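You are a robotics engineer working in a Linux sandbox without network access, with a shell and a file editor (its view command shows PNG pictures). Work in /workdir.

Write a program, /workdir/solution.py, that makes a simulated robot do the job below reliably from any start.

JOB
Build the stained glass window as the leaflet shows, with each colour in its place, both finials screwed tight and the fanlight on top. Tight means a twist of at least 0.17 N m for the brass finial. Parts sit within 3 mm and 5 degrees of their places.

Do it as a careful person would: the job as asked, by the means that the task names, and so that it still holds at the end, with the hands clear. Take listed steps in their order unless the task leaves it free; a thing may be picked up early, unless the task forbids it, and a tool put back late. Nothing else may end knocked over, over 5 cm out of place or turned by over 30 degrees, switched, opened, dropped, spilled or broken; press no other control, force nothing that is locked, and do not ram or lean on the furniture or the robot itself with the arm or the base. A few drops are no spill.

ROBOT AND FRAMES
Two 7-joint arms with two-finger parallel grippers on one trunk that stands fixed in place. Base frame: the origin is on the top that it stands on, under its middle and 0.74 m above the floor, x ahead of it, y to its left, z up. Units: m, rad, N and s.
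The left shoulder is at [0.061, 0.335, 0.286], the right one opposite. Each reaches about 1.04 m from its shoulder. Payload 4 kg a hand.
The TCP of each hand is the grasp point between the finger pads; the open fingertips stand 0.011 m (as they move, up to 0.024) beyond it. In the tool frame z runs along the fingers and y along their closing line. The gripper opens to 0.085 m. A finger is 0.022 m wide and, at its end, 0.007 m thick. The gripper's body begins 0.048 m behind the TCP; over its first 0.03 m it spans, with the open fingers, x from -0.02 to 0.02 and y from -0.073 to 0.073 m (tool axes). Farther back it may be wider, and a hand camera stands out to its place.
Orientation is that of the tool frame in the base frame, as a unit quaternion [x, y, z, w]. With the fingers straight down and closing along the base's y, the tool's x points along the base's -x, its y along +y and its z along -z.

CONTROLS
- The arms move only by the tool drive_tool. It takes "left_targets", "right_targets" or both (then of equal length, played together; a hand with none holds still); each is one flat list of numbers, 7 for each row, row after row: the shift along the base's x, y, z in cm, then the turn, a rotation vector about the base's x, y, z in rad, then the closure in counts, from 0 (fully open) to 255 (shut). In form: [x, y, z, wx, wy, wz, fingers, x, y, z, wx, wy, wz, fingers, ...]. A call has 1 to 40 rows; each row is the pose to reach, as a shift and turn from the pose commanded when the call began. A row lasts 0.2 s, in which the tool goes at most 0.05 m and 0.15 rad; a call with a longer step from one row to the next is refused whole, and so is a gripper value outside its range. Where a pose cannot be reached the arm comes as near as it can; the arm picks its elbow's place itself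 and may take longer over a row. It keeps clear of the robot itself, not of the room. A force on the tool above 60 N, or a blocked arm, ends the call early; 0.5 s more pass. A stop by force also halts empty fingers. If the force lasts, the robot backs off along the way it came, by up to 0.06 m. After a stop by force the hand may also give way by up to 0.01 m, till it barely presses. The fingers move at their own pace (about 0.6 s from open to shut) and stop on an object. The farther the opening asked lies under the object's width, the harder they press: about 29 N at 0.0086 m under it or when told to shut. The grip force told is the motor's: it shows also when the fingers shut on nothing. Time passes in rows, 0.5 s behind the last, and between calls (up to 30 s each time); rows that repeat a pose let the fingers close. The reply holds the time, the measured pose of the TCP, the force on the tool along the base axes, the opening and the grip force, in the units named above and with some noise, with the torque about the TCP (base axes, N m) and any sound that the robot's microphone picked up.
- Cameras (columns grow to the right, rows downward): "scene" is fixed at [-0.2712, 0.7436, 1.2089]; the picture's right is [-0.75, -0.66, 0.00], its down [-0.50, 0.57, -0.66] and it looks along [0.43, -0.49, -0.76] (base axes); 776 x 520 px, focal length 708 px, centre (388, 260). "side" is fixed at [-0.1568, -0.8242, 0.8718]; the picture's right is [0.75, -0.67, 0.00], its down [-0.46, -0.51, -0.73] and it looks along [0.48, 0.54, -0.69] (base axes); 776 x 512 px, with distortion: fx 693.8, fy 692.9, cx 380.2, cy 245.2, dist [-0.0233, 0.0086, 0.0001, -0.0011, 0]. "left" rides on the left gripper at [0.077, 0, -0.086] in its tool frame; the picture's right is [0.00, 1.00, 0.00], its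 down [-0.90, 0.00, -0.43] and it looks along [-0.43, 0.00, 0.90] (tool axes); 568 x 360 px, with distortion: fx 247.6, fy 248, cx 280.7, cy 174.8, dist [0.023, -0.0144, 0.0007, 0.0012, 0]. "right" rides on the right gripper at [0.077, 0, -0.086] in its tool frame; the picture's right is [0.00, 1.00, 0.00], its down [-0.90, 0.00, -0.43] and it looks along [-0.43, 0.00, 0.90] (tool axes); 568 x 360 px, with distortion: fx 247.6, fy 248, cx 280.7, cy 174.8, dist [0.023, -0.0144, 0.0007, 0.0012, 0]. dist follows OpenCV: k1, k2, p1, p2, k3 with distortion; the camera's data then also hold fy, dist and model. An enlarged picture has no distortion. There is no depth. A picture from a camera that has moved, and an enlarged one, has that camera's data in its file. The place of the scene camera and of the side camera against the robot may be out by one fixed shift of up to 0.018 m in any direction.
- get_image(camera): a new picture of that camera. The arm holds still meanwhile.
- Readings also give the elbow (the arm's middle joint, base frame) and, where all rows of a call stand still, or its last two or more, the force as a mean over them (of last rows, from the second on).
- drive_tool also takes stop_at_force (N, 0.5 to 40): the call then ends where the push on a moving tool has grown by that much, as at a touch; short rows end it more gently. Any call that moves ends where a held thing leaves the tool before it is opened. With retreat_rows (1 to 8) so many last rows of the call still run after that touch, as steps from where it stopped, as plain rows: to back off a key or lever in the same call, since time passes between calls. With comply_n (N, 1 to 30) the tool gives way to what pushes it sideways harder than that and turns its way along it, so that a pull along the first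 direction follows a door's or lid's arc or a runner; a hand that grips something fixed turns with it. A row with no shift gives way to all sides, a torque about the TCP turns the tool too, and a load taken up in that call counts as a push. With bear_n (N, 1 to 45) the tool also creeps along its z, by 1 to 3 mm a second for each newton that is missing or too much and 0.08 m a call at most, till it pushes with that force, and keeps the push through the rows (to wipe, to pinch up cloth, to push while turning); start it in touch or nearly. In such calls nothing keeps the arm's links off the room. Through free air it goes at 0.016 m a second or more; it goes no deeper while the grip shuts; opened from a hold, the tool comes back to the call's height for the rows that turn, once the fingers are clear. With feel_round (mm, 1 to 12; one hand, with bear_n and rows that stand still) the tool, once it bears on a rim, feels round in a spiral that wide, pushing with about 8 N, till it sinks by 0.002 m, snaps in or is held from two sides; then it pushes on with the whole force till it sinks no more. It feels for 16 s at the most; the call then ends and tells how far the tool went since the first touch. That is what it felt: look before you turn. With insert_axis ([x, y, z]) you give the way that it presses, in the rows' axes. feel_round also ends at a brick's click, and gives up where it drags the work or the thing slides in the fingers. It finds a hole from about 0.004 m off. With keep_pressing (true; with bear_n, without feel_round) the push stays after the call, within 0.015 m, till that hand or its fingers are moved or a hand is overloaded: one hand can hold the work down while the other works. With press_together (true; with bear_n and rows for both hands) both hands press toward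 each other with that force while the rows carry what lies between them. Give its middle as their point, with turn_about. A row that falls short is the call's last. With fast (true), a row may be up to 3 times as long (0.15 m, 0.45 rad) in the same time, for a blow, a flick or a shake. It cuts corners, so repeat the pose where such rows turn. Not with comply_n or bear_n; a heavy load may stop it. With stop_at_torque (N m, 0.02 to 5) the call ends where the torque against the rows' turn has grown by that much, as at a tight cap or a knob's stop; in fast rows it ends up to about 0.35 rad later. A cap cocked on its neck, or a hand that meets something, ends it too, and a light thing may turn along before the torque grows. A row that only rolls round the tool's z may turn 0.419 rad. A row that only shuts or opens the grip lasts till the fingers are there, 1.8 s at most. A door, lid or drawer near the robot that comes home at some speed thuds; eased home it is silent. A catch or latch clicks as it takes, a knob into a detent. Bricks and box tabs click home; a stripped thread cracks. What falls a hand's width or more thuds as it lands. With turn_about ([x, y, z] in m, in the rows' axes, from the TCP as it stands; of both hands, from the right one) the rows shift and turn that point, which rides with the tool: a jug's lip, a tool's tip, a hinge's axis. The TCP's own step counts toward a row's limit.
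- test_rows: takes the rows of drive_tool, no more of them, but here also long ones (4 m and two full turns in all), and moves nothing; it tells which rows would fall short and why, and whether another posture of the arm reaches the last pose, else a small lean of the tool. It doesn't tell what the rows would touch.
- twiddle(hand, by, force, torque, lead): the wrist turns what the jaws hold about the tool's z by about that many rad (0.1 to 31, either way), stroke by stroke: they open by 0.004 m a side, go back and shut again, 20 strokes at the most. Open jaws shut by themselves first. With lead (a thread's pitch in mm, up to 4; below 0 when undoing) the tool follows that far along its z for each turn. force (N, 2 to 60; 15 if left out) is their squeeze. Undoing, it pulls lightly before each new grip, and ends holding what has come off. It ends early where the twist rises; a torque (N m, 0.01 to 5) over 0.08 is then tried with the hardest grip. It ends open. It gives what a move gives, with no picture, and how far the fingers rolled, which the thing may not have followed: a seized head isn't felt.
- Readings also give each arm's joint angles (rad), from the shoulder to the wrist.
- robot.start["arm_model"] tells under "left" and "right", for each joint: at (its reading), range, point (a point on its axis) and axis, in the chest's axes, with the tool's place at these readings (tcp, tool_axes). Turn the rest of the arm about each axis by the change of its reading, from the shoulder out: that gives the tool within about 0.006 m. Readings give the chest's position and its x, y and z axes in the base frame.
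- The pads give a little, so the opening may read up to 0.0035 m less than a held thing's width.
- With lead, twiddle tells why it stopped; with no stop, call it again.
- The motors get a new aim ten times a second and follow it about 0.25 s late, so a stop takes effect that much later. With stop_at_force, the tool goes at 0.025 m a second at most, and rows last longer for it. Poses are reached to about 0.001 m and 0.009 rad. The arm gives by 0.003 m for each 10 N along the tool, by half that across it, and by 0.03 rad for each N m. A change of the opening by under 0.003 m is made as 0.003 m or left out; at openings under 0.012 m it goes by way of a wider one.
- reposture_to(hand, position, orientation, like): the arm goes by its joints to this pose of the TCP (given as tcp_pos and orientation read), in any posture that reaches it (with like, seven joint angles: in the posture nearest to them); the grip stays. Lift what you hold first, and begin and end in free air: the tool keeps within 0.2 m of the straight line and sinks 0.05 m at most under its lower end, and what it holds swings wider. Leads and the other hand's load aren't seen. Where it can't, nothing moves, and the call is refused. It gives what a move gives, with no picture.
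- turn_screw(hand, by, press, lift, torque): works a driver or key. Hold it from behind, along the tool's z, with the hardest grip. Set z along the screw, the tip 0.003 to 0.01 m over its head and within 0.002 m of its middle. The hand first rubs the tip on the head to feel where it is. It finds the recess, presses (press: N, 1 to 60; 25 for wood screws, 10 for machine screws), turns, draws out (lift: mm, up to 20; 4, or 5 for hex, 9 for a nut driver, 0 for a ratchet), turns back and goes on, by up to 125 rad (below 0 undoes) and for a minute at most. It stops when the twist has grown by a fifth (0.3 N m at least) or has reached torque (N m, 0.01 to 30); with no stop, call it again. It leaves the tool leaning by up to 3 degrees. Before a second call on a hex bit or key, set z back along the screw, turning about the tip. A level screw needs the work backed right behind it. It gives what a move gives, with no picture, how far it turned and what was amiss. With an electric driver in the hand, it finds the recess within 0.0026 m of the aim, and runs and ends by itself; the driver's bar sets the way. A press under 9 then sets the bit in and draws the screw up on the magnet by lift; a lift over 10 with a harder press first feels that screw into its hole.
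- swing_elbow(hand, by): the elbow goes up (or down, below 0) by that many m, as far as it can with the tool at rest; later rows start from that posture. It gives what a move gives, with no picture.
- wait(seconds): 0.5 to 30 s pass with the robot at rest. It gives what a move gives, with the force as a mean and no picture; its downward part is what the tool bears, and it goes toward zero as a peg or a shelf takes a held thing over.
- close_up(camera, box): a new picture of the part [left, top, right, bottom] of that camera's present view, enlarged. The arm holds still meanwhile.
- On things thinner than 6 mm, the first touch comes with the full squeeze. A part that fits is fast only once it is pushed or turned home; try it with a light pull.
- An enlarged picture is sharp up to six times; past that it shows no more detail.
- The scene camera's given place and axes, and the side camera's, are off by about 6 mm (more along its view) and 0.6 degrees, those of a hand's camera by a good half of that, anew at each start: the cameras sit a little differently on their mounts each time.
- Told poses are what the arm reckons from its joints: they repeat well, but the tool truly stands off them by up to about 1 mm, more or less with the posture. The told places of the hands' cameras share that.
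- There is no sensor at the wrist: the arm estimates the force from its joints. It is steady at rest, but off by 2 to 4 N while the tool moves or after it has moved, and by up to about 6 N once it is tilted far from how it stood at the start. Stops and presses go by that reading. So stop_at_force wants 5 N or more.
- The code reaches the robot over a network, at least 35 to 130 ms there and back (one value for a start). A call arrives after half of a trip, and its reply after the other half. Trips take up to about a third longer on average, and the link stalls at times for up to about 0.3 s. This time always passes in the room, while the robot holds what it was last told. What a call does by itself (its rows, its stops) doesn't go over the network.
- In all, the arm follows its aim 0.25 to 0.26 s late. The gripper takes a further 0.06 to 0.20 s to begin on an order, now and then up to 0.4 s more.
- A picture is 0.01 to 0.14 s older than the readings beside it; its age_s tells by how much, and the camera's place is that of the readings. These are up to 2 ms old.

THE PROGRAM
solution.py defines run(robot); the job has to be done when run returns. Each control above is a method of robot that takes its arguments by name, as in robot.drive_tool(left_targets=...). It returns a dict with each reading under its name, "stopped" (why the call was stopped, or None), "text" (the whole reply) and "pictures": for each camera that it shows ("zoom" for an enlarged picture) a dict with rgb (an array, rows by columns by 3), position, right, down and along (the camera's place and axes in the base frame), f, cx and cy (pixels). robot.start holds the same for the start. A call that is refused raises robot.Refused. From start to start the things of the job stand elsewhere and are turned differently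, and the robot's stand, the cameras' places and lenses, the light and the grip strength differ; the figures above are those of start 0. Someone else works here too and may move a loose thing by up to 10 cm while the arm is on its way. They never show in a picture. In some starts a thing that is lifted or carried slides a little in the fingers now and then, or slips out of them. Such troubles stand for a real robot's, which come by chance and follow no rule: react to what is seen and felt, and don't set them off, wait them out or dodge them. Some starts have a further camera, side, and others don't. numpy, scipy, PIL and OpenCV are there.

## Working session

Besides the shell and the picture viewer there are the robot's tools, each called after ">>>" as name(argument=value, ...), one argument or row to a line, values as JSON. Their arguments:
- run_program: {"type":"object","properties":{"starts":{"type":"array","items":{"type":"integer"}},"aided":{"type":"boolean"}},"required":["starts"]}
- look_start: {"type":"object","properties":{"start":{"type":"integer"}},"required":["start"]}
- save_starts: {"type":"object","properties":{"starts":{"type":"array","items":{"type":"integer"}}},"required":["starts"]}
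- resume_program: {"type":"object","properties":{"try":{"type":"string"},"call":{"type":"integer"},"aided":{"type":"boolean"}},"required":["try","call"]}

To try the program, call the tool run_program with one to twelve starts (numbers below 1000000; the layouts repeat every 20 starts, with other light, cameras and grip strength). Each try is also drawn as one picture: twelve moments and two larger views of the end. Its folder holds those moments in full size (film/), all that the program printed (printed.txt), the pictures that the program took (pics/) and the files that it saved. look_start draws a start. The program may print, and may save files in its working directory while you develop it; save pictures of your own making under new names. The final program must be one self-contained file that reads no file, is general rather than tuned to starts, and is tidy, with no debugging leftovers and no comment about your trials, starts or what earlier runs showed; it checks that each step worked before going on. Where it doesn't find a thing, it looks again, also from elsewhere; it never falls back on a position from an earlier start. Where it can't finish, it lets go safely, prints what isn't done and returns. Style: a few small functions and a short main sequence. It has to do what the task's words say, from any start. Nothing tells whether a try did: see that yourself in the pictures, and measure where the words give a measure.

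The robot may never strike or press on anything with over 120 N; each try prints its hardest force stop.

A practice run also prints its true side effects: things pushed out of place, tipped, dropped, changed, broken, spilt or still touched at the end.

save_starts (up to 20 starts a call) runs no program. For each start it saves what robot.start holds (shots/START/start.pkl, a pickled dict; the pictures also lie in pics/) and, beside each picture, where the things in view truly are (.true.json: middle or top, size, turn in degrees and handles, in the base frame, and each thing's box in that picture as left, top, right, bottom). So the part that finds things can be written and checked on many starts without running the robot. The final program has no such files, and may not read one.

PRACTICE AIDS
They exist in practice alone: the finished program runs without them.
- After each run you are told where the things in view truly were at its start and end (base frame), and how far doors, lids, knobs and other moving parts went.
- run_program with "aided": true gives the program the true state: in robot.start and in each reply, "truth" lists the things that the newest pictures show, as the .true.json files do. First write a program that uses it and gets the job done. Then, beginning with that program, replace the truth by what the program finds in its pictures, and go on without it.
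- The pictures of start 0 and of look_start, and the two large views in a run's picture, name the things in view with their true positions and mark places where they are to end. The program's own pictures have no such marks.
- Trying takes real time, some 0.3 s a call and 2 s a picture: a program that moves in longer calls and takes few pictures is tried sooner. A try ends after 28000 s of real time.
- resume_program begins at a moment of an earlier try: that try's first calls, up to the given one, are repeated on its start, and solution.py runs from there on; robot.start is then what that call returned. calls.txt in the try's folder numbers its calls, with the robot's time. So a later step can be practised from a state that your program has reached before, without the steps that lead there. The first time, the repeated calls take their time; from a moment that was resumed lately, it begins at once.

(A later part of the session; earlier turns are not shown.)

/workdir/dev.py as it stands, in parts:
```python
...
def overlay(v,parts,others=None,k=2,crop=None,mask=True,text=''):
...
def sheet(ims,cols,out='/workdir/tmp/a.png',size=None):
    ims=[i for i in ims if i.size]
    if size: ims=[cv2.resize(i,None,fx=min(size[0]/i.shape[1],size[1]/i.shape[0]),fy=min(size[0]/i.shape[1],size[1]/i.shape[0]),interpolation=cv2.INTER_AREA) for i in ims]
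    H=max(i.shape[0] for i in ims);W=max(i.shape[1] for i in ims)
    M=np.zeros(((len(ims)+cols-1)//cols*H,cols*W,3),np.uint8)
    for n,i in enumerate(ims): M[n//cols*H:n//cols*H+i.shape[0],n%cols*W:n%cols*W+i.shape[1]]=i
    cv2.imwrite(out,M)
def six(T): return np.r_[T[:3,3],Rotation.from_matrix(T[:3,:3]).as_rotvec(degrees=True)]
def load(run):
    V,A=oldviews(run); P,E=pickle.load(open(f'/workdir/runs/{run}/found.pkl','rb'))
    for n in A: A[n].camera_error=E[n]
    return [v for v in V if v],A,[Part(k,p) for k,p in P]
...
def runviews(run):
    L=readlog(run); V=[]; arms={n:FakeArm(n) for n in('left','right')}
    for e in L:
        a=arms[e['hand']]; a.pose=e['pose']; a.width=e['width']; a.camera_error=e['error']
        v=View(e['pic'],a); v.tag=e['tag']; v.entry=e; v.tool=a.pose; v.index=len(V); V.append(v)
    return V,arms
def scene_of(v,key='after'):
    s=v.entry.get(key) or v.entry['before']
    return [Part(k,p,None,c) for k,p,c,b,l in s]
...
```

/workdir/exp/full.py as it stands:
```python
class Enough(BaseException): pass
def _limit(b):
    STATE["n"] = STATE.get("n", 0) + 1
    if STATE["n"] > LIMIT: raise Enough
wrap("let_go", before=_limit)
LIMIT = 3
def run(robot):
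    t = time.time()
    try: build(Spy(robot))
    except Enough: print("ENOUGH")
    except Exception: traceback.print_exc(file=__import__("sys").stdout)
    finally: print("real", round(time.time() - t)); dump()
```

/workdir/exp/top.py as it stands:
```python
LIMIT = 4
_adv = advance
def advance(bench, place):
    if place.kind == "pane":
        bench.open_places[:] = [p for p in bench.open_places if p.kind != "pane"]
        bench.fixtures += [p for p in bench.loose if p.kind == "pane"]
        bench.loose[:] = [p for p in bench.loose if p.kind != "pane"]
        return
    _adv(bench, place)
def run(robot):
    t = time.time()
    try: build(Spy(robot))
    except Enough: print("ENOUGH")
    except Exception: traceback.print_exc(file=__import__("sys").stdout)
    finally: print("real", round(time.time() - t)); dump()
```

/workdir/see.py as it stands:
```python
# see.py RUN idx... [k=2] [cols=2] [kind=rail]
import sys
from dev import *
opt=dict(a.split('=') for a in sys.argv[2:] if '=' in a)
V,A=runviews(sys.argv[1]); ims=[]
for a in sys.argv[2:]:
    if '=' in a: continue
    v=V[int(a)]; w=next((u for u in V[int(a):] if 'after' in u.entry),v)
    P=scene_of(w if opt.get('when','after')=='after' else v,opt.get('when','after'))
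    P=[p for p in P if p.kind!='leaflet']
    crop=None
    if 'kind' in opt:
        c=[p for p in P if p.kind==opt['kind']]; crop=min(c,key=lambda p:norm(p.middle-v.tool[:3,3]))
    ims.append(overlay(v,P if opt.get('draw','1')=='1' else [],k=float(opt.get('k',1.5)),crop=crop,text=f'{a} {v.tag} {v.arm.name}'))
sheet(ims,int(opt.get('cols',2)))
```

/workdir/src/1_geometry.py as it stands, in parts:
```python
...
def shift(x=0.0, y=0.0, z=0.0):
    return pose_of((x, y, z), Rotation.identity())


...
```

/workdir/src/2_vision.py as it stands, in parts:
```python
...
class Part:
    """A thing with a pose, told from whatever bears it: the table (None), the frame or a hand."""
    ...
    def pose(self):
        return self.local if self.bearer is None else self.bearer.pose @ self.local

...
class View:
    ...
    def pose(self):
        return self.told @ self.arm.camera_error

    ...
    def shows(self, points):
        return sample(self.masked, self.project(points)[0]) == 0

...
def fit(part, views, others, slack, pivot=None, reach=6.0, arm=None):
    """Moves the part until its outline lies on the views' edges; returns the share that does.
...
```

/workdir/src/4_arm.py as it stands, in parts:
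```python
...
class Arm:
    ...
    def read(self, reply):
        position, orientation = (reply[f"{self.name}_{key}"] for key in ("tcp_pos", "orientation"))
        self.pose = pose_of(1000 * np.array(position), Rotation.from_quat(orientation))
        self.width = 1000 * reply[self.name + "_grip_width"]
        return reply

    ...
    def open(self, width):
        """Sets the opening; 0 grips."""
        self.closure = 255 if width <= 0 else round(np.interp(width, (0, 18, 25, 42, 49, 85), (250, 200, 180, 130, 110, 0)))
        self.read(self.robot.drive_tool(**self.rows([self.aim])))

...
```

>>> run_program(
  starts=[1,2,4,5,7,8],
  aided=true,
)

```text
start 1: the program ran to its end; ended at 1183 s after 931 calls; force stops 0; side effects: none; picture: runs/017_start1/film.png
truly, at the start (base frame, m): orosi window frame middle [0.38, -0.03, 0.103], turned -90.0 degrees; grooved bar middle [0.39, 0.32, 0.102], turned -90.0 degrees; grooved bar middle [0.39, 0.26, 0.102], turned -90.0 degrees; grooved bar middle [0.39, 0.2, 0.102], turned -90.0 degrees; red pane middle [0.405, -0.47, 0.033], turned -90.0 degrees; blue pane middle [0.405, -0.55, 0.033], turned -90.0 degrees; blue pane middle [0.48, -0.55, 0.033], turned -90.0 degrees; red pane middle [0.48, -0.39, 0.033], turned -90.0 degrees; yellow pane middle [0.33, -0.39, 0.033], turned -90.0 degrees; green pane middle [0.255, -0.47, 0.033], turned -90.0 degrees; green pane middle [0.33, -0.47, 0.033], turned -90.0 degrees; yellow pane middle [0.48, -0.47, 0.033], turned -90.0 degrees; blue pane middle [0.405, -0.39, 0.033], turned -90.0 degrees; red pane middle [0.255, -0.39, 0.033], turned -90.0 degrees; red pane middle [0.33, -0.55, 0.033], turned -90.0 degrees; blue pane middle [0.255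, -0.55, 0.033], turned -90.0 degrees
truly, at the end (base frame, m): orosi window frame middle [0.379, -0.03, 0.103], turned -90.0 degrees; grooved bar middle [0.379, -0.03, 0.1], turned -90.0 degrees; grooved bar middle [0.379, 0.031, 0.1], turned -90.0 degrees; grooved bar middle [0.379, -0.091, 0.1], turned -90.0 degrees; red pane middle [0.405, -0.47, 0.033], turned -90.0 degrees; blue pane middle [0.405, -0.55, 0.033], turned -90.0 degrees; blue pane middle [0.48, -0.55, 0.033], turned -90.0 degrees; red pane middle [0.48, -0.39, 0.033], turned -90.0 degrees; yellow pane middle [0.33, -0.39, 0.033], turned -90.0 degrees; green pane middle [0.255, -0.47, 0.033], turned -90.0 degrees; green pane middle [0.33, -0.47, 0.033], turned -90.0 degrees; yellow pane middle [0.48, -0.47, 0.033], turned -90.0 degrees; blue pane middle [0.405, -0.39, 0.033], turned -90.0 degrees; red pane middle [0.255, -0.39, 0.033], turned -90.0 degrees; red pane middle [0.33, -0.55, 0.033], turned -90.0 degrees; blue pane middle [0.255, -0.55, 0.033], turned -90.0 degrees

start 2: the program ran to its end; ended at 1180 s after 924 calls; force stops 0; side effects: none; picture: runs/017_start2/film.png
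truly, at the start (base frame, m): orosi window frame middle [0.393, 0.028, 0.103], turned -93.0 degrees; grooved bar middle [0.39, 0.37, 0.102], turned -90.0 degrees; grooved bar middle [0.39, 0.31, 0.102], turned -90.0 degrees; grooved bar middle [0.39, 0.25, 0.102], turned -90.0 degrees; red pane middle [0.405, -0.42, 0.033], turned -90.0 degrees; blue pane middle [0.405, -0.5, 0.033], turned -90.0 degrees; blue pane middle [0.48, -0.5, 0.033], turned -90.0 degrees; red pane middle [0.48, -0.34, 0.033], turned -90.0 degrees; yellow pane middle [0.33, -0.34, 0.033], turned -90.0 degrees; green pane middle [0.255, -0.42, 0.033], turned -90.0 degrees; green pane middle [0.33, -0.42, 0.033], turned -90.0 degrees; yellow pane middle [0.48, -0.42, 0.033], turned -90.0 degrees; blue pane middle [0.405, -0.34, 0.033], turned -90.0 degrees; red pane middle [0.255, -0.34, 0.033], turned -90.0 degrees; red pane middle [0.33, -0.5, 0.033], turned -90.0 degrees; blue pane middle [0.255, -0.5, 0.033], turned -90.0 degrees
truly, at the end (base frame, m): orosi window frame middle [0.393, 0.028, 0.103], turned -93.0 degrees; grooved bar middle [0.393, 0.028, 0.1], turned -93.0 degrees; grooved bar middle [0.396, 0.09, 0.1], turned -93.0 degrees; grooved bar middle [0.39, -0.032, 0.1], turned -93.0 degrees; red pane middle [0.405, -0.42, 0.033], turned -90.0 degrees; blue pane middle [0.405, -0.5, 0.033], turned -90.0 degrees; blue pane middle [0.48, -0.5, 0.033], turned -90.0 degrees; red pane middle [0.48, -0.34, 0.033], turned -90.0 degrees; yellow pane middle [0.33, -0.34, 0.033], turned -90.0 degrees; green pane middle [0.255, -0.42, 0.033], turned -90.0 degrees; green pane middle [0.33, -0.42, 0.033], turned -90.0 degrees; yellow pane middle [0.48, -0.42, 0.033], turned -90.0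 degrees; blue pane middle [0.405, -0.34, 0.033], turned -90.0 degrees; red pane middle [0.255, -0.34, 0.033], turned -90.0 degrees; red pane middle [0.33, -0.5, 0.033], turned -90.0 degrees; blue pane middle [0.255, -0.5, 0.033], turned -90.0 degrees

start 4: the program ran to its end; ended at 1154 s after 962 calls; force stops 0; side effects: none; picture: runs/017_start4/film.png
truly, at the start (base frame, m): orosi window frame middle [0.391, 0.025, 0.103], turned -89.0 degrees; grooved bar middle [0.39, 0.37, 0.102], turned -90.0 degrees; grooved bar middle [0.39, 0.31, 0.102], turned -90.0 degrees; grooved bar middle [0.39, 0.25, 0.102], turned -90.0 degrees; red pane middle [0.405, -0.42, 0.033], turned -90.0 degrees; blue pane middle [0.405, -0.5, 0.033], turned -90.0 degrees; blue pane middle [0.48, -0.5, 0.033], turned -90.0 degrees; red pane middle [0.48, -0.34, 0.033], turned -90.0 degrees; yellow pane middle [0.33, -0.34, 0.033], turned -90.0 degrees; green pane middle [0.255, -0.42, 0.033], turned -90.0 degrees; green pane middle [0.33, -0.42, 0.033], turned -90.0 degrees; yellow pane middle [0.48, -0.42, 0.033], turned -90.0 degrees; blue pane middle [0.405, -0.34, 0.033], turned -90.0 degrees; red pane middle [0.255, -0.34, 0.033], turned -90.0 degrees; red pane middle [0.33, -0.5, 0.033], turned -90.0 degrees; blue pane middle [0.254, -0.5, 0.033], turned -90.0 degrees
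truly, at the end (base frame, m): orosi window frame middle [0.39, 0.026, 0.103], turned -89.0 degrees; grooved bar middle [0.39, 0.026, 0.1], turned -89.0 degrees; grooved bar middle [0.389, 0.087, 0.1], turned -89.0 degrees; grooved bar middle [0.392, -0.035, 0.1], turned -89.0 degrees; red pane middle [0.405, -0.42, 0.033], turned -90.0 degrees; blue pane middle [0.405, -0.5, 0.033], turned -90.0 degrees; blue pane middle [0.48, -0.5, 0.033], turned -90.0 degrees; red pane middle [0.48, -0.34, 0.033], turned -90.0 degrees; yellow pane middle [0.33, -0.34, 0.033], turned -90.0 degrees; green pane middle [0.255, -0.42, 0.033], turned -90.0 degrees; green pane middle [0.33, -0.42, 0.033], turned -90.0 degrees; yellow pane middle [0.48, -0.42, 0.033], turned -90.0 degrees; blue pane middle [0.405, -0.34, 0.033], turned -90.0 degrees; red pane middle [0.255, -0.34, 0.033], turned -90.0 degrees; red pane middle [0.33, -0.5, 0.033], turned -90.0 degrees; blue pane middle [0.254, -0.5, 0.033], turned -90.0 degrees

start 5: the program crashed; ended at 322 s after 260 calls; force stops 0; side effects: or rail is still touched; picture: runs/017_start5/film.png
truly, at the start (base frame, m): orosi window frame middle [0.38, 0.02, 0.103], turned -90.0 degrees; grooved bar middle [0.39, 0.37, 0.102], turned -90.0 degrees; grooved bar middle [0.39, 0.31, 0.102], turned -90.0 degrees; grooved bar middle [0.39, 0.25, 0.102], turned -90.0 degrees; red pane middle [0.405, -0.42, 0.033], turned -90.0 degrees; blue pane middle [0.405, -0.5, 0.033], turned -90.0 degrees; blue pane middle [0.48, -0.5, 0.033], turned -90.0 degrees; red pane middle [0.48, -0.34, 0.033], turned -90.0 degrees; yellow pane middle [0.33, -0.34, 0.033], turned -90.0 degrees; green pane middle [0.255,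 -0.42, 0.033], turned -90.0 degrees; green pane middle [0.33, -0.42, 0.033], turned -90.0 degrees; yellow pane middle [0.48, -0.42, 0.033], turned -90.0 degrees; blue pane middle [0.405, -0.34, 0.033], turned -90.0 degrees; red pane middle [0.255, -0.34, 0.033], turned -90.0 degrees; red pane middle [0.33, -0.5, 0.033], turned -90.0 degrees; blue pane middle [0.254, -0.5, 0.033], turned -90.0 degrees
truly, at the end (base frame, m): orosi window frame middle [0.38, 0.02, 0.103], turned -90.0 degrees; grooved bar middle [0.38, 0.081, 0.1], turned -90.0 degrees; grooved bar middle [0.38, 0.02, 0.1], turned -90.0 degrees; grooved bar middle [0.38, -0.041, 0.1], turned -90.0 degrees; red pane middle [0.405, -0.42, 0.033], turned -90.0 degrees; blue pane middle [0.405, -0.5, 0.033], turned -90.0 degrees; blue pane middle [0.48, -0.5, 0.033], turned -90.0 degrees; red pane middle [0.48, -0.34, 0.033], turned -90.0 degrees; yellow pane middle [0.33, -0.34, 0.033], turned -90.0 degrees; green pane middle [0.255, -0.42, 0.033], turned -90.0 degrees; green pane middle [0.33, -0.42, 0.033], turned -90.0 degrees; yellow pane middle [0.48, -0.42, 0.033], turned -90.0 degrees; blue pane middle [0.405, -0.34, 0.033], turned -90.0 degrees; red pane middle [0.255, -0.34, 0.033], turned -90.0 degrees; red pane middle [0.33, -0.5, 0.033], turned -90.0 degrees; blue pane middle [0.254, -0.5, 0.033], turned -90.0 degrees













































































































































































































































































































































































































































































































































































































































































































































































































































































































































































































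





























































































































































































































Traceback (most recent call last):
  File "solution.py", line 1188, in run
    try: build(Spy(robot))
         ~~~~~^^^^^^^^^^^^
  File "solution.py", line 1093, in build
    let_go(bench)
    ~~~~~~^^^^^^^
  File "solution.py", line 1073, in let_go
    set_down(bench, arm, shift(*spot - (*arm.held.middle[:2], arm.held.bottom)) @ arm.held.pose)
    ~~~~~~~~^^^^^^^^^^^^^^^^^^^^^^^^^^^^^^^^^^^^^^^^^^^^^^^^^^^^^^^^^^^^^^^^^^^^^^^^^^^^^^^^^^^^
  File "solution.py", line 1139, in g
    try: r = f(*a, **k)
             ~^^^^^^^^^
  File "solution.py", line 971, in set_down
    bench.travel(arm, shift(z=25) @ goal @ inv(arm.held.local))
    ~~~~~~~~~~~~^^^^^^^^^^^^^^^^^^^^^^^^^^^^^^^^^^^^^^^^^^^^^^^
  File "solution.py", line 714, in travel
    raise Mishap(f"the {arm.name} arm has no clear way")
<run_path>.Mishap: the left arm has no clear way

During handling of the above exception, another exception occurred:

Traceback (most recent call last):
  File "solution.py", line 1189, in run
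    except Enough: print("ENOUGH")
           ^^^^^^
NameError: name 'Enough' is not defined

start 7: the program ran to its end; ended at 1274 s after 1017 calls; force stops 0; side effects: none; picture: runs/017_start7/film.png
truly, at the start (base frame, m): orosi window frame middle [0.28, 0.02, 0.103], turned -90.0 degrees; grooved bar middle [0.29, 0.37, 0.102], turned -90.0 degrees; grooved bar middle [0.29, 0.31, 0.102], turned -90.0 degrees; grooved bar middle [0.29, 0.25, 0.102], turned -90.0 degrees; red pane middle [0.316, -0.423, 0.033], turned -90.0 degrees; blue pane middle [0.317, -0.503, 0.033], turned -90.0 degrees; blue pane middle [0.392, -0.502, 0.033], turned -90.0 degrees; red pane middle [0.391, -0.342, 0.033], turned -90.0 degrees; yellow pane middle [0.241, -0.343, 0.033], turned -90.0 degrees; green pane middle [0.166, -0.424, 0.033], turned -90.0 degrees; green pane middle [0.241, -0.423, 0.033], turned -90.0 degrees; yellow pane middle [0.391, -0.422, 0.033], turned -90.0 degrees; blue pane middle [0.316, -0.343, 0.033], turned -90.0 degrees; red pane middle [0.165, -0.344, 0.033], turned -90.0 degrees; red pane middle [0.242, -0.503, 0.033], turned -90.0 degrees; blue pane middle [0.167, -0.504, 0.033], turned -90.0 degrees
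truly, at the end (base frame, m): orosi window frame middle [0.28, 0.02, 0.103], turned -90.0 degrees; grooved bar middle [0.28, -0.041, 0.1], turned -90.0 degrees; grooved bar middle [0.28, 0.081, 0.1], turned -90.0 degrees; grooved bar middle [0.28, 0.02, 0.1], turned -90.0 degrees; red pane middle [0.316, -0.423, 0.033], turned -90.0 degrees; blue pane middle [0.317, -0.503, 0.033], turned -90.0 degrees; blue pane middle [0.392, -0.502, 0.033], turned -90.0 degrees; red pane middle [0.391, -0.342, 0.033], turned -90.0 degrees; yellow pane middle [0.241, -0.343, 0.033], turned -90.0 degrees; green pane middle [0.166, -0.424, 0.033], turned -90.0 degrees; green pane middle [0.241, -0.423, 0.033], turned -90.0 degrees; yellow pane middle [0.391, -0.422, 0.033], turned -90.0 degrees; blue pane middle [0.316, -0.343, 0.033], turned -90.0 degrees; red pane middle [0.165, -0.344, 0.033], turned -90.0 degrees; red pane middle [0.242, -0.503, 0.033], turned -90.0 degrees; blue pane middle [0.167, -0.504, 0.033], turned -90.0 degrees

start 8: the program crashed; ended at 346 s after 266 calls; force stops 0; side effects: or rail is still touched; picture: runs/017_start8/film.png
truly, at the start (base frame, m): orosi window frame middle [0.391, 0.026, 0.103], turned -91.0 degrees; grooved bar middle [0.39, 0.37, 0.102], turned -90.0 degrees; grooved bar middle [0.39, 0.31, 0.102], turned -90.0 degrees; grooved bar middle [0.39, 0.25, 0.102], turned -90.0 degrees; red pane middle [0.405, -0.42, 0.033], turned -90.0 degrees; blue pane middle [0.405, -0.5, 0.033], turned -90.0 degrees; blue pane middle [0.48, -0.5, 0.033], turned -90.0 degrees; red pane middle [0.48, -0.34, 0.033], turned -90.0 degrees; yellow pane middle [0.33, -0.34, 0.033], turned -90.0 degrees; green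 pane middle [0.255, -0.42, 0.033], turned -90.0 degrees; green pane middle [0.33, -0.42, 0.033], turned -90.0 degrees; yellow pane middle [0.48, -0.42, 0.033], turned -90.0 degrees; blue pane middle [0.405, -0.34, 0.033], turned -90.0 degrees; red pane middle [0.255, -0.34, 0.033], turned -90.0 degrees; red pane middle [0.33, -0.5, 0.033], turned -90.0 degrees; blue pane middle [0.254, -0.5, 0.033], turned -90.0 degrees
truly, at the end (base frame, m): orosi window frame middle [0.391, 0.026, 0.103], turned -91.0 degrees; grooved bar middle [0.392, 0.026, 0.1], turned -91.0 degrees; grooved bar middle [0.392, 0.087, 0.1], turned -91.0 degrees; grooved bar middle [0.39, -0.035, 0.1], turned -91.0 degrees; red pane middle [0.405, -0.42, 0.033], turned -90.0 degrees; blue pane middle [0.405, -0.5, 0.033], turned -90.0 degrees; blue pane middle [0.48, -0.5, 0.033], turned -90.0 degrees; red pane middle [0.48, -0.34, 0.033], turned -90.0 degrees; yellow pane middle [0.33, -0.34, 0.033], turned -90.0 degrees; green pane middle [0.255, -0.42, 0.033], turned -90.0 degrees; green pane middle [0.33, -0.42, 0.033], turned -90.0 degrees; yellow pane middle [0.48, -0.42, 0.033], turned -90.0 degrees; blue pane middle [0.405, -0.34, 0.033], turned -90.0 degrees; red pane middle [0.255, -0.34, 0.033], turned -90.0 degrees; red pane middle [0.33, -0.5, 0.033], turned -90.0 degrees; blue pane middle [0.254, -0.5, 0.033], turned -90.0 degrees




















































































































































































































































































































































































































































































































































































































































































































































































































































































































































































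






















































































































































































































































Traceback (most recent call last):
  File "solution.py", line 1188, in run
    try: build(Spy(robot))
         ~~~~~^^^^^^^^^^^^
  File "solution.py", line 1093, in build
    let_go(bench)
    ~~~~~~^^^^^^^
  File "solution.py", line 1073, in let_go
    set_down(bench, arm, shift(*spot - (*arm.held.middle[:2], arm.held.bottom)) @ arm.held.pose)
    ~~~~~~~~^^^^^^^^^^^^^^^^^^^^^^^^^^^^^^^^^^^^^^^^^^^^^^^^^^^^^^^^^^^^^^^^^^^^^^^^^^^^^^^^^^^^
  File "solution.py", line 1139, in g
    try: r = f(*a, **k)
             ~^^^^^^^^^
  File "solution.py", line 971, in set_down
    bench.travel(arm, shift(z=25) @ goal @ inv(arm.held.local))
    ~~~~~~~~~~~~^^^^^^^^^^^^^^^^^^^^^^^^^^^^^^^^^^^^^^^^^^^^^^^
  File "solution.py", line 714, in travel
    raise Mishap(f"the {arm.name} arm has no clear way")
<run_path>.Mishap: the left arm has no clear way

During handling of the above exception, another exception occurred:

Traceback (most recent call last):
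  File "solution.py", line 1189, in run
    except Enough: print("ENOUGH")
           ^^^^^^
NameError: name 'Enough' is not defined
```

```bash
cd /workdir; python3 - <<'EOF'
s=open('exp/full.py').read()
a=s.index('LIMIT = 3')
open('exp/hooks.py','a').write(s[:a]+s[s.index('def run'):]+'LIMIT = 3\n')
open('exp/full.py','w').write('LIMIT = 5\n')
t=open('exp/top.py').read(); open('exp/top.py','w').write(t[:t.index('def run')])
EOF
for s in 1 2 5 8; do echo "--- $s"; grep -v '^$' runs/017_start$s/printed.txt | sed -n '/place rail/,$p' | cut -c1-190 | head -48; done
```

```text
--- 1
#183 t=260 ==== place rail [  0. 180.]
no rail is found within reach
#247 t=326 survey: frame [379.79 -29.48   0.05] leaflet [ 529.93 -458.35   -0.02] 4 loose of 4 pic 60
#247 t=326      fanlight [495. 261.  52.] up [0. 0. 1.] 0.88 
#247 t=326      finial [208. -16.  12.] up [-0.16 -0.98 -0.08] 0.85 
#247 t=326      finial [243. 329.  18.] up [ 0.99 -0.11  0.07] 0.63 
#247 t=326      rail [463. 435.  14.] up [ 0.08  0.99 -0.08] 0.92 
#247 t=326 ==== place rail [  0. 180.]
#259 t=350 inspected rail q 0.89 moved [-0.7  0.3 -0.3] turned 11 11 up [0.08 0.99 0.12]  pics 61 63
#260 t=350 pick left rail [462. 436.  13.] hand over approach [-0.  0. -1.] cam [-1.    0.08  0.  ] goal [530. -19. 190.]
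#264 t=356     drive_tool stopped in row 2 (left hand): the force on the tool changed by as much []
#265 t=357     drive_tool stopped in row 1 (left hand): the force on the tool changed by as much []
#268 t=360 picked w=23.9
#272 t=367 ==== place rail [  0. 180.]
#283 t=377 inspected rail q 0.88 moved [-1.8 -0.5 -1.6] turned 2 178 up [ 0.01 -0.72  0.69]  pics 64 66
#284 t=377 pick right rail [529. -29. 193.] build approach [-0.01  0.72 -0.69] cam [ 1.    0.   -0.01] goal [380. -30. 180.]
#294 t=394 picked w=24.3
#297 t=398    frame q 0.76 moved [-0.94 -0.56  0.01 -0.01] pic 67
#297 t=398    held q 0.89 moved [ 0.16  0.36 -1.51  1.78 -0.    0.7 ] 
#300 t=402     drive_tool stopped in row 1 (right hand): the force on the tool changed by as muc []
#300 t=402    in [1.09 0.22 0.77]
#305 t=406    frame q 0.83 moved [ 0.07 -0.69 -0.01  0.01] pic 68
#305 t=406    NOT FILLED q 0.93 
the rail does not sit in its place
#369 t=483 survey: frame [379.04 -29.41   0.1 ] leaflet [ 529.93 -458.35   -0.02] 3 loose of 4 pic 86
#369 t=483      fanlight [495. 260.  52.] up [ 0. -0.  1.] 0.88 
#369 t=483      finial [208. -16.  11.] up [-0.14 -0.99 -0.08] 0.85 
#369 t=483      finial [243. 329.  18.] up [ 0.99 -0.17  0.01] 0.63 
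#369 t=483 ==== place rail [  0. 180.]
no rail is found within reach
#431 t=556 survey: frame [378.82 -29.61   0.11] leaflet [ 529.93 -458.35   -0.02] 3 loose of 4 pic 104
#431 t=556      fanlight [495. 261.  51.] up [ 0. -0.  1.] 0.88 
#431 t=556      finial [208. -16.  12.] up [-0.14 -0.99 -0.05] 0.85 
#431 t=556      finial [243. 329.  18.] up [ 0.98 -0.15  0.13] 0.63 
#431 t=556 ==== place rail [  0. 180.]
no rail is found within reach
#493 t=630 survey: frame [378.84 -29.53   0.07] leaflet [ 529.93 -458.35   -0.02] 3 loose of 4 pic 122
#493 t=630      fanlight [495. 261.  52.] up [0.01 0.   1.  ] 0.88 
#493 t=630      finial [208. -16.  12.] up [-0.15 -0.99 -0.07] 0.85 
#493 t=630      finial [243. 328.  15.] up [ 0.95 -0.1   0.29] 0.63 
#493 t=630 ==== place rail [  0. 180.]
no rail is found within reach
#555 t=698 survey: frame [378.85 -29.58   0.03] leaflet [ 529.93 -458.35   -0.02] 3 loose of 4 pic 140
#555 t=698      fanlight [495. 261.  51.] up [ 0. -0.  1.] 0.88 
#555 t=698      finial [208. -16.  12.] up [-0.15 -0.99 -0.05] 0.85 
#555 t=698      finial [243. 329.  18.] up [ 0.99 -0.16  0.07] 0.63 
#555 t=698 ==== place rail [  0. 180.]
no rail is found within reach
--- 2
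#183 t=263 ==== place rail [  0. 180.]
#195 t=274 inspected rail q 0.78 moved [-0.2  7.6 -2.9] turned 12 12 up [-0.21  0.03  0.98]  pics 43 45
#196 t=274 pick left rail [446. 409.  17.] build approach [-0.   -0.02 -1.  ] cam [-0.05 -1.    0.02] goal [394.  30. 180.]
#200 t=280     drive_tool stopped in row 2 (left hand): the force on the tool changed by as much []
the fingers can't get round the rail
#264 t=352 survey: frame [393.14  28.88  -2.77] leaflet [ 529.82 -417.94    0.1 ] 4 loose of 4 pic 63
#264 t=352      fanlight [495. 311.  52.] up [0. 0. 1.] 0.85 
#264 t=352      finial [286.  36.  11.] up [ 0.53  0.85 -0.04] 0.77 
#264 t=352      rail [446. 401.  20.] up [ 0.01 -0.    1.  ] 0.68 
#264 t=352      finial [250. 365.  18.] up [-0.21 -0.01  0.98] 0.81 
#264 t=352 ==== place rail [  0. 180.]
#276 t=368 inspected rail q 0.88 moved [ 0.4 -0.4  0.5] turned 0 0 up [ 0.01 -0.01  1.  ]  pics 64 66
#277 t=368 pick left rail [447. 400.  20.] build approach [ 0.    0.01 -1.  ] cam [-0.06 -1.   -0.01] goal [393.  29. 180.]
#283 t=376 picked w=23.9
#287 t=382    frame q 0.79 moved [ 0.52 -1.25  0.    0.1 ] pic 67
#287 t=382    held q 0.95 moved [ 0.14 -0.23 -2.14 -0.95 -0.01 -0.01] 
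#290 t=387     drive_tool stopped in row 1 (left hand): the force on the tool changed by as much []
#293 t=391     drive_tool stopped in row 1 (left hand): the force on the tool changed by as much []
#293 t=391    in [-0.14  0.72  0.33]
#298 t=395    frame q 0.93 moved [-0.05  0.11 -0.01  0.08] pic 68
#298 t=395    NOT FILLED q 0.94 
the rail does not sit in its place
#362 t=471 survey: frame [393.11  28.75  -2.68] leaflet [ 529.82 -417.94    0.1 ] 3 loose of 4 pic 86
#362 t=471      fanlight [495. 311.  51.] up [ 0. -0.  1.] 0.85 
#362 t=471      finial [286.  35.  12.] up [0.57 0.82 0.01] 0.77 
#362 t=471      finial [251. 366.  19.] up [ 0.07 -0.1   0.99] 0.81 
#362 t=471 ==== place rail [  0. 180.]
no rail is found within reach
#424 t=548 survey: frame [393.15  29.01  -2.76] leaflet [ 529.82 -417.94    0.1 ] 3 loose of 4 pic 104
#424 t=548      fanlight [495. 311.  51.] up [0.01 0.   1.  ] 0.85 
#424 t=548      finial [286.  36.  11.] up [ 0.55  0.83 -0.09] 0.77 
#424 t=548      finial [250. 365.  17.] up [-0.89  0.43 -0.16] 0.81 
#424 t=548 ==== place rail [  0. 180.]
no rail is found within reach
#486 t=626 survey: frame [393.06  28.88  -2.74] leaflet [ 529.82 -417.94    0.1 ] 3 loose of 4 pic 122
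#486 t=626      fanlight [495. 311.  51.] up [ 0.01 -0.    1.  ] 0.85 
#486 t=626      finial [285.  36.  12.] up [ 0.55  0.83 -0.03] 0.77 
#486 t=626      finial [249. 363.  20.] up [-0.74  0.65 -0.17] 0.81 
#486 t=626 ==== place rail [  0. 180.]
no rail is found within reach
#548 t=698 survey: frame [393.78  28.87  -2.75] leaflet [ 529.82 -417.94    0.1 ] 3 loose of 4 pic 140
#548 t=698      fanlight [496. 311.  51.] up [0. 0. 1.] 0.85 
#548 t=698      finial [286.  36.  11.] up [ 0.54  0.84 -0.1 ] 0.77 
#548 t=698      finial [251. 364.  20.] up [-0.86  0.49 -0.17] 0.81 
#548 t=698 ==== place rail [  0. 180.]
no rail is found within reach
#610 t=777 survey: frame [393.33  28.72  -2.63] leaflet [ 529.82 -417.94    0.1 ] 3 loose of 4 pic 158
#610 t=777      fanlight [495. 311.  51.] up [0.01 0.   1.  ] 0.85 
--- 5
#183 t=249 ==== place rail [  0. 180.]
#184 t=249     unreachable: left hand would fall short: row 5, 16, 17 (row 5: joint 6, 7 at its end (1 is at the shoulder); short by 0.003
#195 t=256 inspected rail q 0.93 moved [ 0.4 -0.1 -0. ] turned 1 179 up [ 0. -0.  1.]  pics 43 45
#207 t=266 inspected rail q 0.95 moved [-0.4 -0.  -0.1] turned 1 1 up [ 0.   -0.02  1.  ]  pics 43 48
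#208 t=266     unreachable: left hand would fall short: row 9, 10, 11, 12 (row 9: joint 6, 7 at its end (1 is at the shoulder); short by 0
#209 t=266     unreachable: left hand would fall short: row 9, 10, 11 (row 9: joint 6, 7 at its end (1 is at the shoulder); short by 0.046
#221 t=279 inspected rail q 0.95 moved [-0.  -0.  -0.4] turned 0 0 up [-0.   -0.02  1.  ]  pics 43 51
#222 t=279 pick left rail [380. 430.  28.] build approach [ 0. -0. -1.] cam [-1.  0. -0.] goal [379.  21. 180.]
#229 t=293 picked w=24.1
#230 t=293     unreachable: left hand would fall short: row 5, 6, 7, 8 (row 5: joint 6, 7 at its end (1 is at the shoulder); short by 0.02
#231 t=293     unreachable: left hand would fall short: row 5, 6, 7, 8 (row 5: joint 6, 7 at its end (1 is at the shoulder); short by 0.03
#232 t=293     unreachable: left hand would fall short: row 5, 6, 7, 8 (row 5: joint 6, 7 at its end (1 is at the shoulder); short by 0.03
#233 t=293     unreachable: left hand would fall short: row 6, 7, 8, 9 (row 6: joint 6, 7 at its end (1 is at the shoulder); short by 0.03
#234 t=293     unreachable: left hand would fall short: row 6, 7, 8, 9 (row 6: joint 6, 7 at its end (1 is at the shoulder); short by 0.03
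#235 t=293     unreachable: left hand would fall short: row 6, 7, 8, 9 (row 6: joint 6, 7 at its end (1 is at the shoulder); short by 0.03
#236 t=293     unreachable: left hand would fall short: row 6, 7, 8, 9 (row 6: joint 6, 7 at its end (1 is at the shoulder); short by 0.03
the left arm has no clear way
the left arm has no clear way
the left arm has no clear way
the left arm has no clear way
the left arm has no clear way
the left arm has no clear way
the left arm has no clear way
the left arm has no clear way
the left arm has no clear way
the left arm has no clear way
the left arm has no clear way
the left arm has no clear way
real 661
peak MB 250 cpu 133
Traceback (most recent call last):
  File "solution.py", line 1188, in run
    try: build(Spy(robot))
         ~~~~~^^^^^^^^^^^^
  File "solution.py", line 1093, in build
    let_go(bench)
    ~~~~~~^^^^^^^
  File "solution.py", line 1073, in let_go
    set_down(bench, arm, shift(*spot - (*arm.held.middle[:2], arm.held.bottom)) @ arm.held.pose)
    ~~~~~~~~^^^^^^^^^^^^^^^^^^^^^^^^^^^^^^^^^^^^^^^^^^^^^^^^^^^^^^^^^^^^^^^^^^^^^^^^^^^^^^^^^^^^
  File "solution.py", line 1139, in g
    try: r = f(*a, **k)
             ~^^^^^^^^^
  File "solution.py", line 971, in set_down
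    bench.travel(arm, shift(z=25) @ goal @ inv(arm.held.local))
    ~~~~~~~~~~~~^^^^^^^^^^^^^^^^^^^^^^^^^^^^^^^^^^^^^^^^^^^^^^^
  File "solution.py", line 714, in travel
    raise Mishap(f"the {arm.name} arm has no clear way")
--- 8
#189 t=271 ==== place rail [  0. 180.]
#190 t=271     unreachable: left hand would fall short: row 5, 17 (row 5: joint 6, 7 at its end (1 is at the shoulder); short by 0.002 m a
#201 t=279 inspected rail q 0.97 moved [-0.1 -0.5 -0.7] turned 0 0 up [ 0.01 -0.02  1.  ]  pics 43 45
#213 t=290 inspected rail q 0.94 moved [ 0.3 -0.   0.3] turned 1 1 up [ 0.01 -0.03  1.  ]  pics 43 48
#214 t=290     unreachable: left hand would fall short: row 9, 10, 11, 12 (row 9: joint 6, 7 at its end (1 is at the shoulder); short by 0
#215 t=290     unreachable: left hand would fall short: row 9, 10, 11 (row 9: joint 6, 7 at its end (1 is at the shoulder); short by 0.045
#227 t=302 inspected rail q 0.96 moved [ 0.1 -0.   0.1] turned 0 0 up [ 0.   -0.02  1.  ]  pics 43 51
#228 t=302 pick left rail [379. 430.  28.] build approach [-0. -0. -1.] cam [-1. -0.  0.] goal [391.  27. 180.]
#235 t=316 picked w=23.9
#236 t=316     unreachable: left hand would fall short: row 5, 6, 7, 8 (row 5: joint 6, 7 at its end (1 is at the shoulder); short by 0.02
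#237 t=316     unreachable: left hand would fall short: row 5, 6, 7, 8 (row 5: joint 6, 7 at its end (1 is at the shoulder); short by 0.02
#238 t=316     unreachable: left hand would fall short: row 5, 6, 7, 8 (row 5: joint 6, 7 at its end (1 is at the shoulder); short by 0.03
#239 t=316     unreachable: left hand would fall short: row 6, 7, 8, 9 (row 6: joint 6, 7 at its end (1 is at the shoulder); short by 0.03
#240 t=316     unreachable: left hand would fall short: row 6, 7, 8, 9 (row 6: joint 6, 7 at its end (1 is at the shoulder); short by 0.03
#241 t=316     unreachable: left hand would fall short: row 6, 7, 8, 9 (row 6: joint 6, 7 at its end (1 is at the shoulder); short by 0.03
#242 t=316     unreachable: left hand would fall short: row 6, 7, 8, 9 (row 6: joint 6, 7 at its end (1 is at the shoulder); short by 0.03
the left arm has no clear way
the left arm has no clear way
the left arm has no clear way
the left arm has no clear way
the left arm has no clear way
the left arm has no clear way
the left arm has no clear way
the left arm has no clear way
the left arm has no clear way
the left arm has no clear way
the left arm has no clear way
the left arm has no clear way
real 643
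peak MB 262 cpu 119
Traceback (most recent call last):
  File "solution.py", line 1188, in run
    try: build(Spy(robot))
         ~~~~~^^^^^^^^^^^^
  File "solution.py", line 1093, in build
    let_go(bench)
    ~~~~~~^^^^^^^
  File "solution.py", line 1073, in let_go
    set_down(bench, arm, shift(*spot - (*arm.held.middle[:2], arm.held.bottom)) @ arm.held.pose)
    ~~~~~~~~^^^^^^^^^^^^^^^^^^^^^^^^^^^^^^^^^^^^^^^^^^^^^^^^^^^^^^^^^^^^^^^^^^^^^^^^^^^^^^^^^^^^
  File "solution.py", line 1139, in g
    try: r = f(*a, **k)
             ~^^^^^^^^^
  File "solution.py", line 971, in set_down
    bench.travel(arm, shift(z=25) @ goal @ inv(arm.held.local))
    ~~~~~~~~~~~~^^^^^^^^^^^^^^^^^^^^^^^^^^^^^^^^^^^^^^^^^^^^^^^
  File "solution.py", line 714, in travel
    raise Mishap(f"the {arm.name} arm has no clear way")
```

```bash
cd /workdir && sed -n '220,232p' runs/017_start5/calls.txt | cut -c1-250; python3 - <<'EOF'
import pickle,glob
s=pickle.load(open(sorted(glob.glob('/workdir/shots/*/start.pkl'))[0],'rb'))
for n in('left','right'):
    m=s['arm_model'][n]; print(n,m if not isinstance(m,dict) else {k:v for k,v in m.items()})
EOF
./py see.py 017_start2 43 44 45 67 68 66 cols=3 k=1.1
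```

```text
220 278.9 s drive_tool
221 279.0 s get_image
222 280.6 s test_rows
223 281.3 s drive_tool
224 281.4 s test_rows
225 284.5 s drive_tool
226 287.7 s drive_tool
227 291.0 s drive_tool
228 292.2 s drive_tool
229 293.3 s drive_tool
230 293.4 s test_rows
231 293.4 s test_rows
232 293.6 s test_rows
left {'at': [0.22864, 0.60615, -0.48887, 1.08647, 0.2714, 1.50884, 2.48378], 'range': [[-3.05433, 3.05433], [-2.19911, 2.19911], [-3.05433, 3.05433], [0.03491, 2.53073], [-3.05433, 3.05433], [-2.04204, 2.04204], [-3.05433, 3.05433]], 'point': [[0.06, 0.33, -0.1283], [0.0612, 0.3352, 0.0], [0.1794, 0.3143, 0.1729], [0.2924, 0.2822, 0.3476], [0.4534, 0.1501, 0.3363], [0.5369, 0.0853, 0.3297], [0.5367, 0.0852, 0.1622]], 'axis': [[0.0, 0.0, -1.0], [0.2266, 0.974, 0.0], [0.5548, -0.1291, 0.8219], [0.576, 0.7724, -0.2675], [0.7896, -0.6104, -0.0623], [0.6116, 0.7912, 0.0001], [-0.0003, 0.0003, -1.0]], 'slides': [False, False, False, False, False, False, False], 'tcp': [0.5367, 0.0852, 0.0202], 'tool_axes': [[-1.0, 0.0002, 0.0003], [0.0002, 1.0, 0.0003], [-0.0003, 0.0003, -1.0]]}
right {'at': [-1.22068, 0.43022, -0.31817, 1.47376, 0.1391, 1.25926, -2.25671], 'range': [[-3.05433, 3.05433], [-2.19911, 2.19911], [-3.05433, 3.05433], [0.03491, 2.53073], [-3.05433, 3.05433], [-2.04204, 2.04204], [-3.05433, 3.05433]], 'point': [[0.06, -0.33, -0.1283], [0.055, -0.3318, 0.0], [0.0791, -0.4165, 0.1912], [0.1142, -0.4951, 0.3833], [0.2445, -0.6452, 0.3203], [0.3083, -0.7233, 0.2879], [0.3083, -0.7234, 0.1204]], 'axis': [[0.0, 0.0, 1.0], [0.9394, 0.3429, 0.0], [-0.143, 0.3918, -0.9089], [0.7947, 0.5928, 0.1305], [-0.601, 0.7383, 0.3062], [0.7752, 0.6317, -0.0015], [0.0009, 0.0012, 1.0]], 'slides': [False, False, False, False, False, False, False], 'tcp': [0.3082, -0.7236, -0.0216], 'tool_axes':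 [[-1.0, 0.0022, 0.0009], [0.0022, 1.0, -0.0012], [-0.0009, -0.0012, -1.0]]}
```

View /workdir/tmp/a.png

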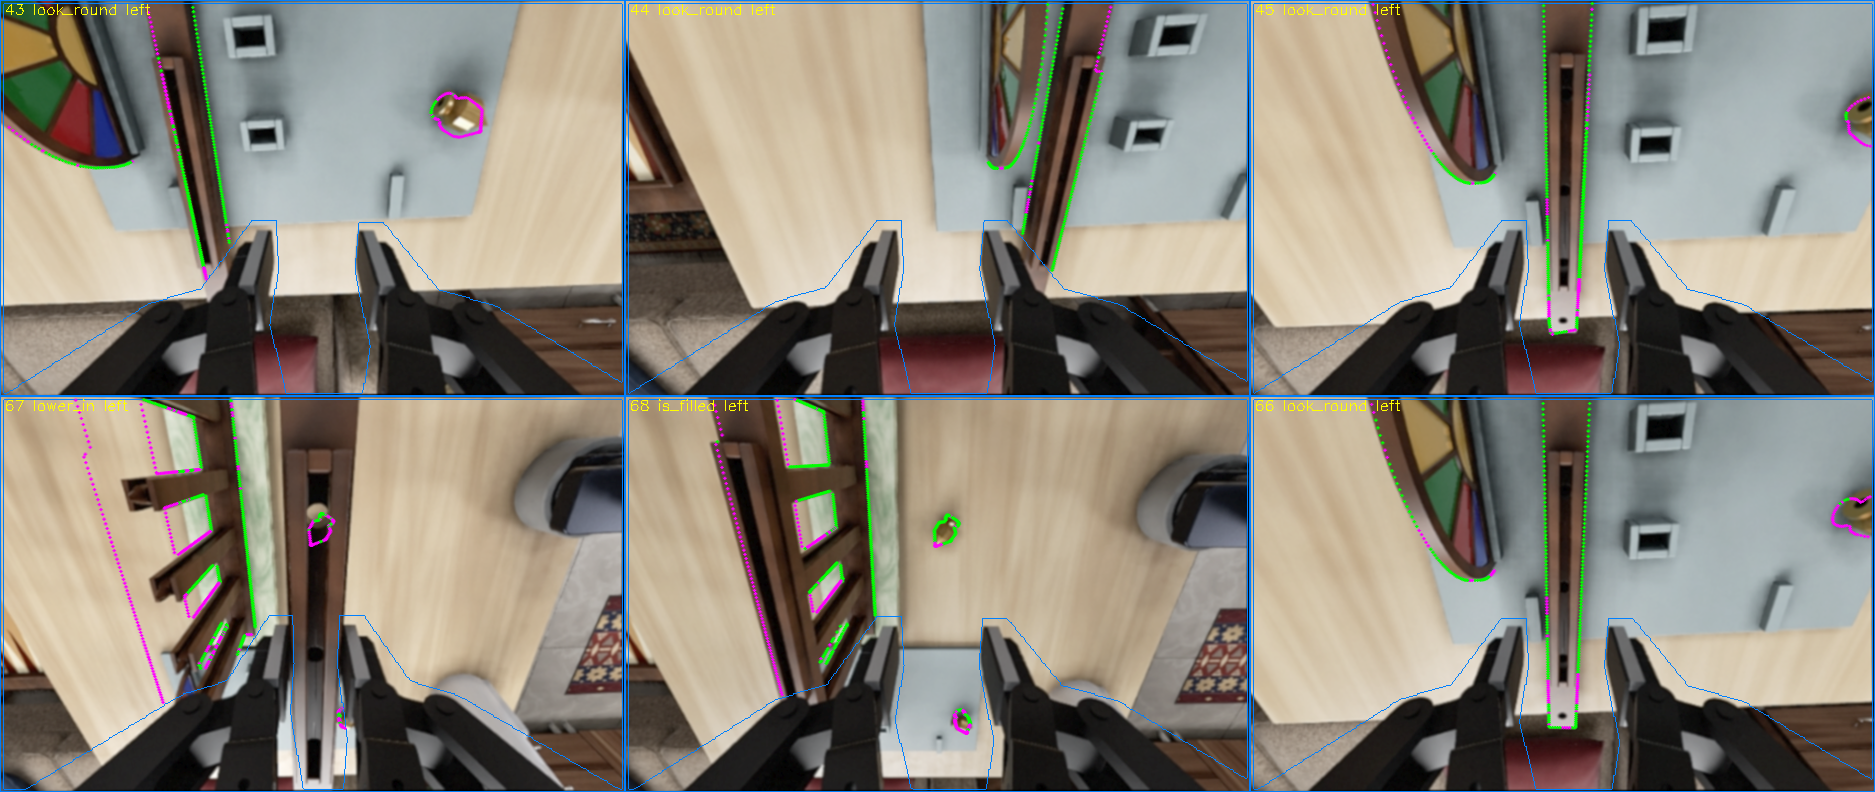

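```bash
cd /workdir && cat > tmp/f6.py <<'EOF'
from dev import *
ims=[]
for run,lo in (('017_start2',69),('017_start1',69),('017_start4',None),('017_start7',None)):
    V,A=runviews(run)
    i=[v.index for v in V if v.tag=='is_filled'][3]
    P=scene_of(V[i]); F=P[0]; B=[p for p in P if p.kind=='bar']
    W=V[i+1:i+19]
    print(run,i,fit(F,W,B+[Part('rail',F.pose@shift(z=180))],(3,3,.1,.02,.02,1)),six(F.pose))
    r=Part('rail',shift(z=180),F)
    W=[v for v in W if v.shows([r.middle]).all()]
    print('  ',fit(r,W,[F]+B,(1,1,5,2,2,1),reach=8),six(r.local))
    ims+=[overlay(v,[r],[F]+B,k=3,crop=r,mask=False) for v in (V[i],W[-1],W[len(W)//2])]
    del V
sheet(ims,6,size=(330,600))
EOF
./py tmp/f6.py; for s in 4 7; do echo "--- $s"; grep -v '^$' runs/017_start$s/printed.txt | sed -n '/place rail/,$p' | cut -c1-190 | head -22; done
```

```text
017_start2 68 0.8350515463917526 [393.1   28.75   0.03   0.02  -0.02  -2.69]
   0.9077526987242395 [  0.89  -0.61 181.95   0.16  -0.64   0.03]
017_start1 68 0.897196261682243 [379.04 -29.44   0.25   0.03  -0.02   0.09]
   0.8967587034813925 [  0.48  -1.22 181.89  -0.06   0.84  -0.16]
017_start4 49 0.9128697042366107 [390.68  25.7    0.18  -0.02  -0.02   1.02]
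   0.9252450980392157 [  0.07  -0.19 182.34   0.04   0.88   0.05]
017_start7 71 0.8043633762517882 [280.27  20.97   0.08   0.03  -0.04   0.18]
   0.8180300500834724 [  0.79  -0.89 182.88  -0.16  -1.41   0.44]
--- 4
#183 t=251 ==== place rail [  0. 180.]
#194 t=258 inspected rail q 0.94 moved [0.1 0.8 2.1] turned 0 0 up [ 0.   -0.02  1.  ]  pics 43 45
#195 t=258 pick left rail [381. 431.  28.] build approach [-0.  0. -1.] cam [ 1. -0. -0.] goal [392.  24. 180.]
#201 t=266 picked w=24.0
#205 t=271    frame q 0.91 moved [-0.31 -0.83  0.02  0.12] pic 46
#205 t=271    held q 0.93 moved [ 1.44 -0.49 -1.51 -2.39 -0.1   0.7 ] 
#208 t=275     drive_tool stopped in row 1 (left hand): the force on the tool changed by as much []
#211 t=279     drive_tool stopped in row 1 (left hand): the force on the tool changed by as much []
#214 t=282     drive_tool stopped in row 1 (left hand): the force on the tool changed by as much []
#217 t=285     drive_tool stopped in row 1 (left hand): the force on the tool changed by as much []
#220 t=288     drive_tool stopped in row 1 (left hand): the force on the tool changed by as much []
#223 t=292     drive_tool stopped in row 1 (left hand): the force on the tool changed by as much []
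#226 t=295     drive_tool stopped in row 1 (left hand): the force on the tool changed by as much []
#228 t=296    NOT IN [-0.2  -0.51 55.42]
#231 t=297    frame q 0.86 moved [-0.2  -0.05  0.01  0.05] pic 47
#231 t=297    held q 0.94 moved [ 0.1  -0.87  1.75 -4.04 -0.02 -0.53] 
#234 t=301     drive_tool stopped in row 1 (left hand): the force on the tool changed by as much []
#237 t=304     drive_tool stopped in row 1 (left hand): the force on the tool changed by as much []
#240 t=308     drive_tool stopped in row 1 (left hand): the force on the tool changed by as much []
#243 t=311     drive_tool stopped in row 1 (left hand): the force on the tool changed by as much []
#246 t=314     drive_tool stopped in row 1 (left hand): the force on the tool changed by as much []
#249 t=317     drive_tool stopped in row 1 (left hand): the force on the tool changed by as much []
--- 7
#183 t=252 ==== place rail [  0. 180.]
#194 t=259 inspected rail q 0.81 moved [-0.1 -1.5 -2.8] turned 7 6 up [-0.55 -0.    0.83]  pics 43 45
#195 t=259 pick left rail [347. 349.  21.] build approach [ 0.    0.03 -1.  ] cam [-0.06 -1.   -0.03] goal [279.  21. 180.]
#201 t=268 picked w=24.5
#204 t=270    frame q 0.8 moved [ 0.13  0.09 -0.02  0.02] pic 46
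#204 t=270    held q 0.8 moved [-1.15 -0.36  1.2  -0.92  0.09 -0.33] 
#207 t=274     drive_tool stopped in row 1 (left hand): the force on the tool changed by as much []
#210 t=277     drive_tool stopped in row 1 (left hand): the force on the tool changed by as much []
#213 t=280     drive_tool stopped in row 1 (left hand): the force on the tool changed by as much []
#216 t=283     drive_tool stopped in row 1 (left hand): the force on the tool changed by as much []
#219 t=286     drive_tool stopped in row 1 (left hand): the force on the tool changed by as much []
#222 t=288     drive_tool stopped in row 1 (left hand): the force on the tool changed by as much []
#225 t=292     drive_tool stopped in row 1 (left hand): the force on the tool changed by as much []
#227 t=293    NOT IN [ 0.13  0.38 55.98]
#230 t=295    frame q 0.78 moved [-0.12 -0.27 -0.02 -0.02] pic 47
#230 t=295    held q 0.79 moved [ 0.06 -0.74 -0.37 -2.29  0.    0.11] 
#233 t=299     drive_tool stopped in row 1 (left hand): the force on the tool changed by as much []
#236 t=302     drive_tool stopped in row 1 (left hand): the force on the tool changed by as much []
#239 t=306     drive_tool stopped in row 1 (left hand): the force on the tool changed by as much []
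#242 t=308     drive_tool stopped in row 1 (left hand): the force on the tool changed by as much []
#245 t=311     drive_tool stopped in row 1 (left hand): the force on the tool changed by as much []
#248 t=314     drive_tool stopped in row 1 (left hand): the force on the tool changed by as much []
```

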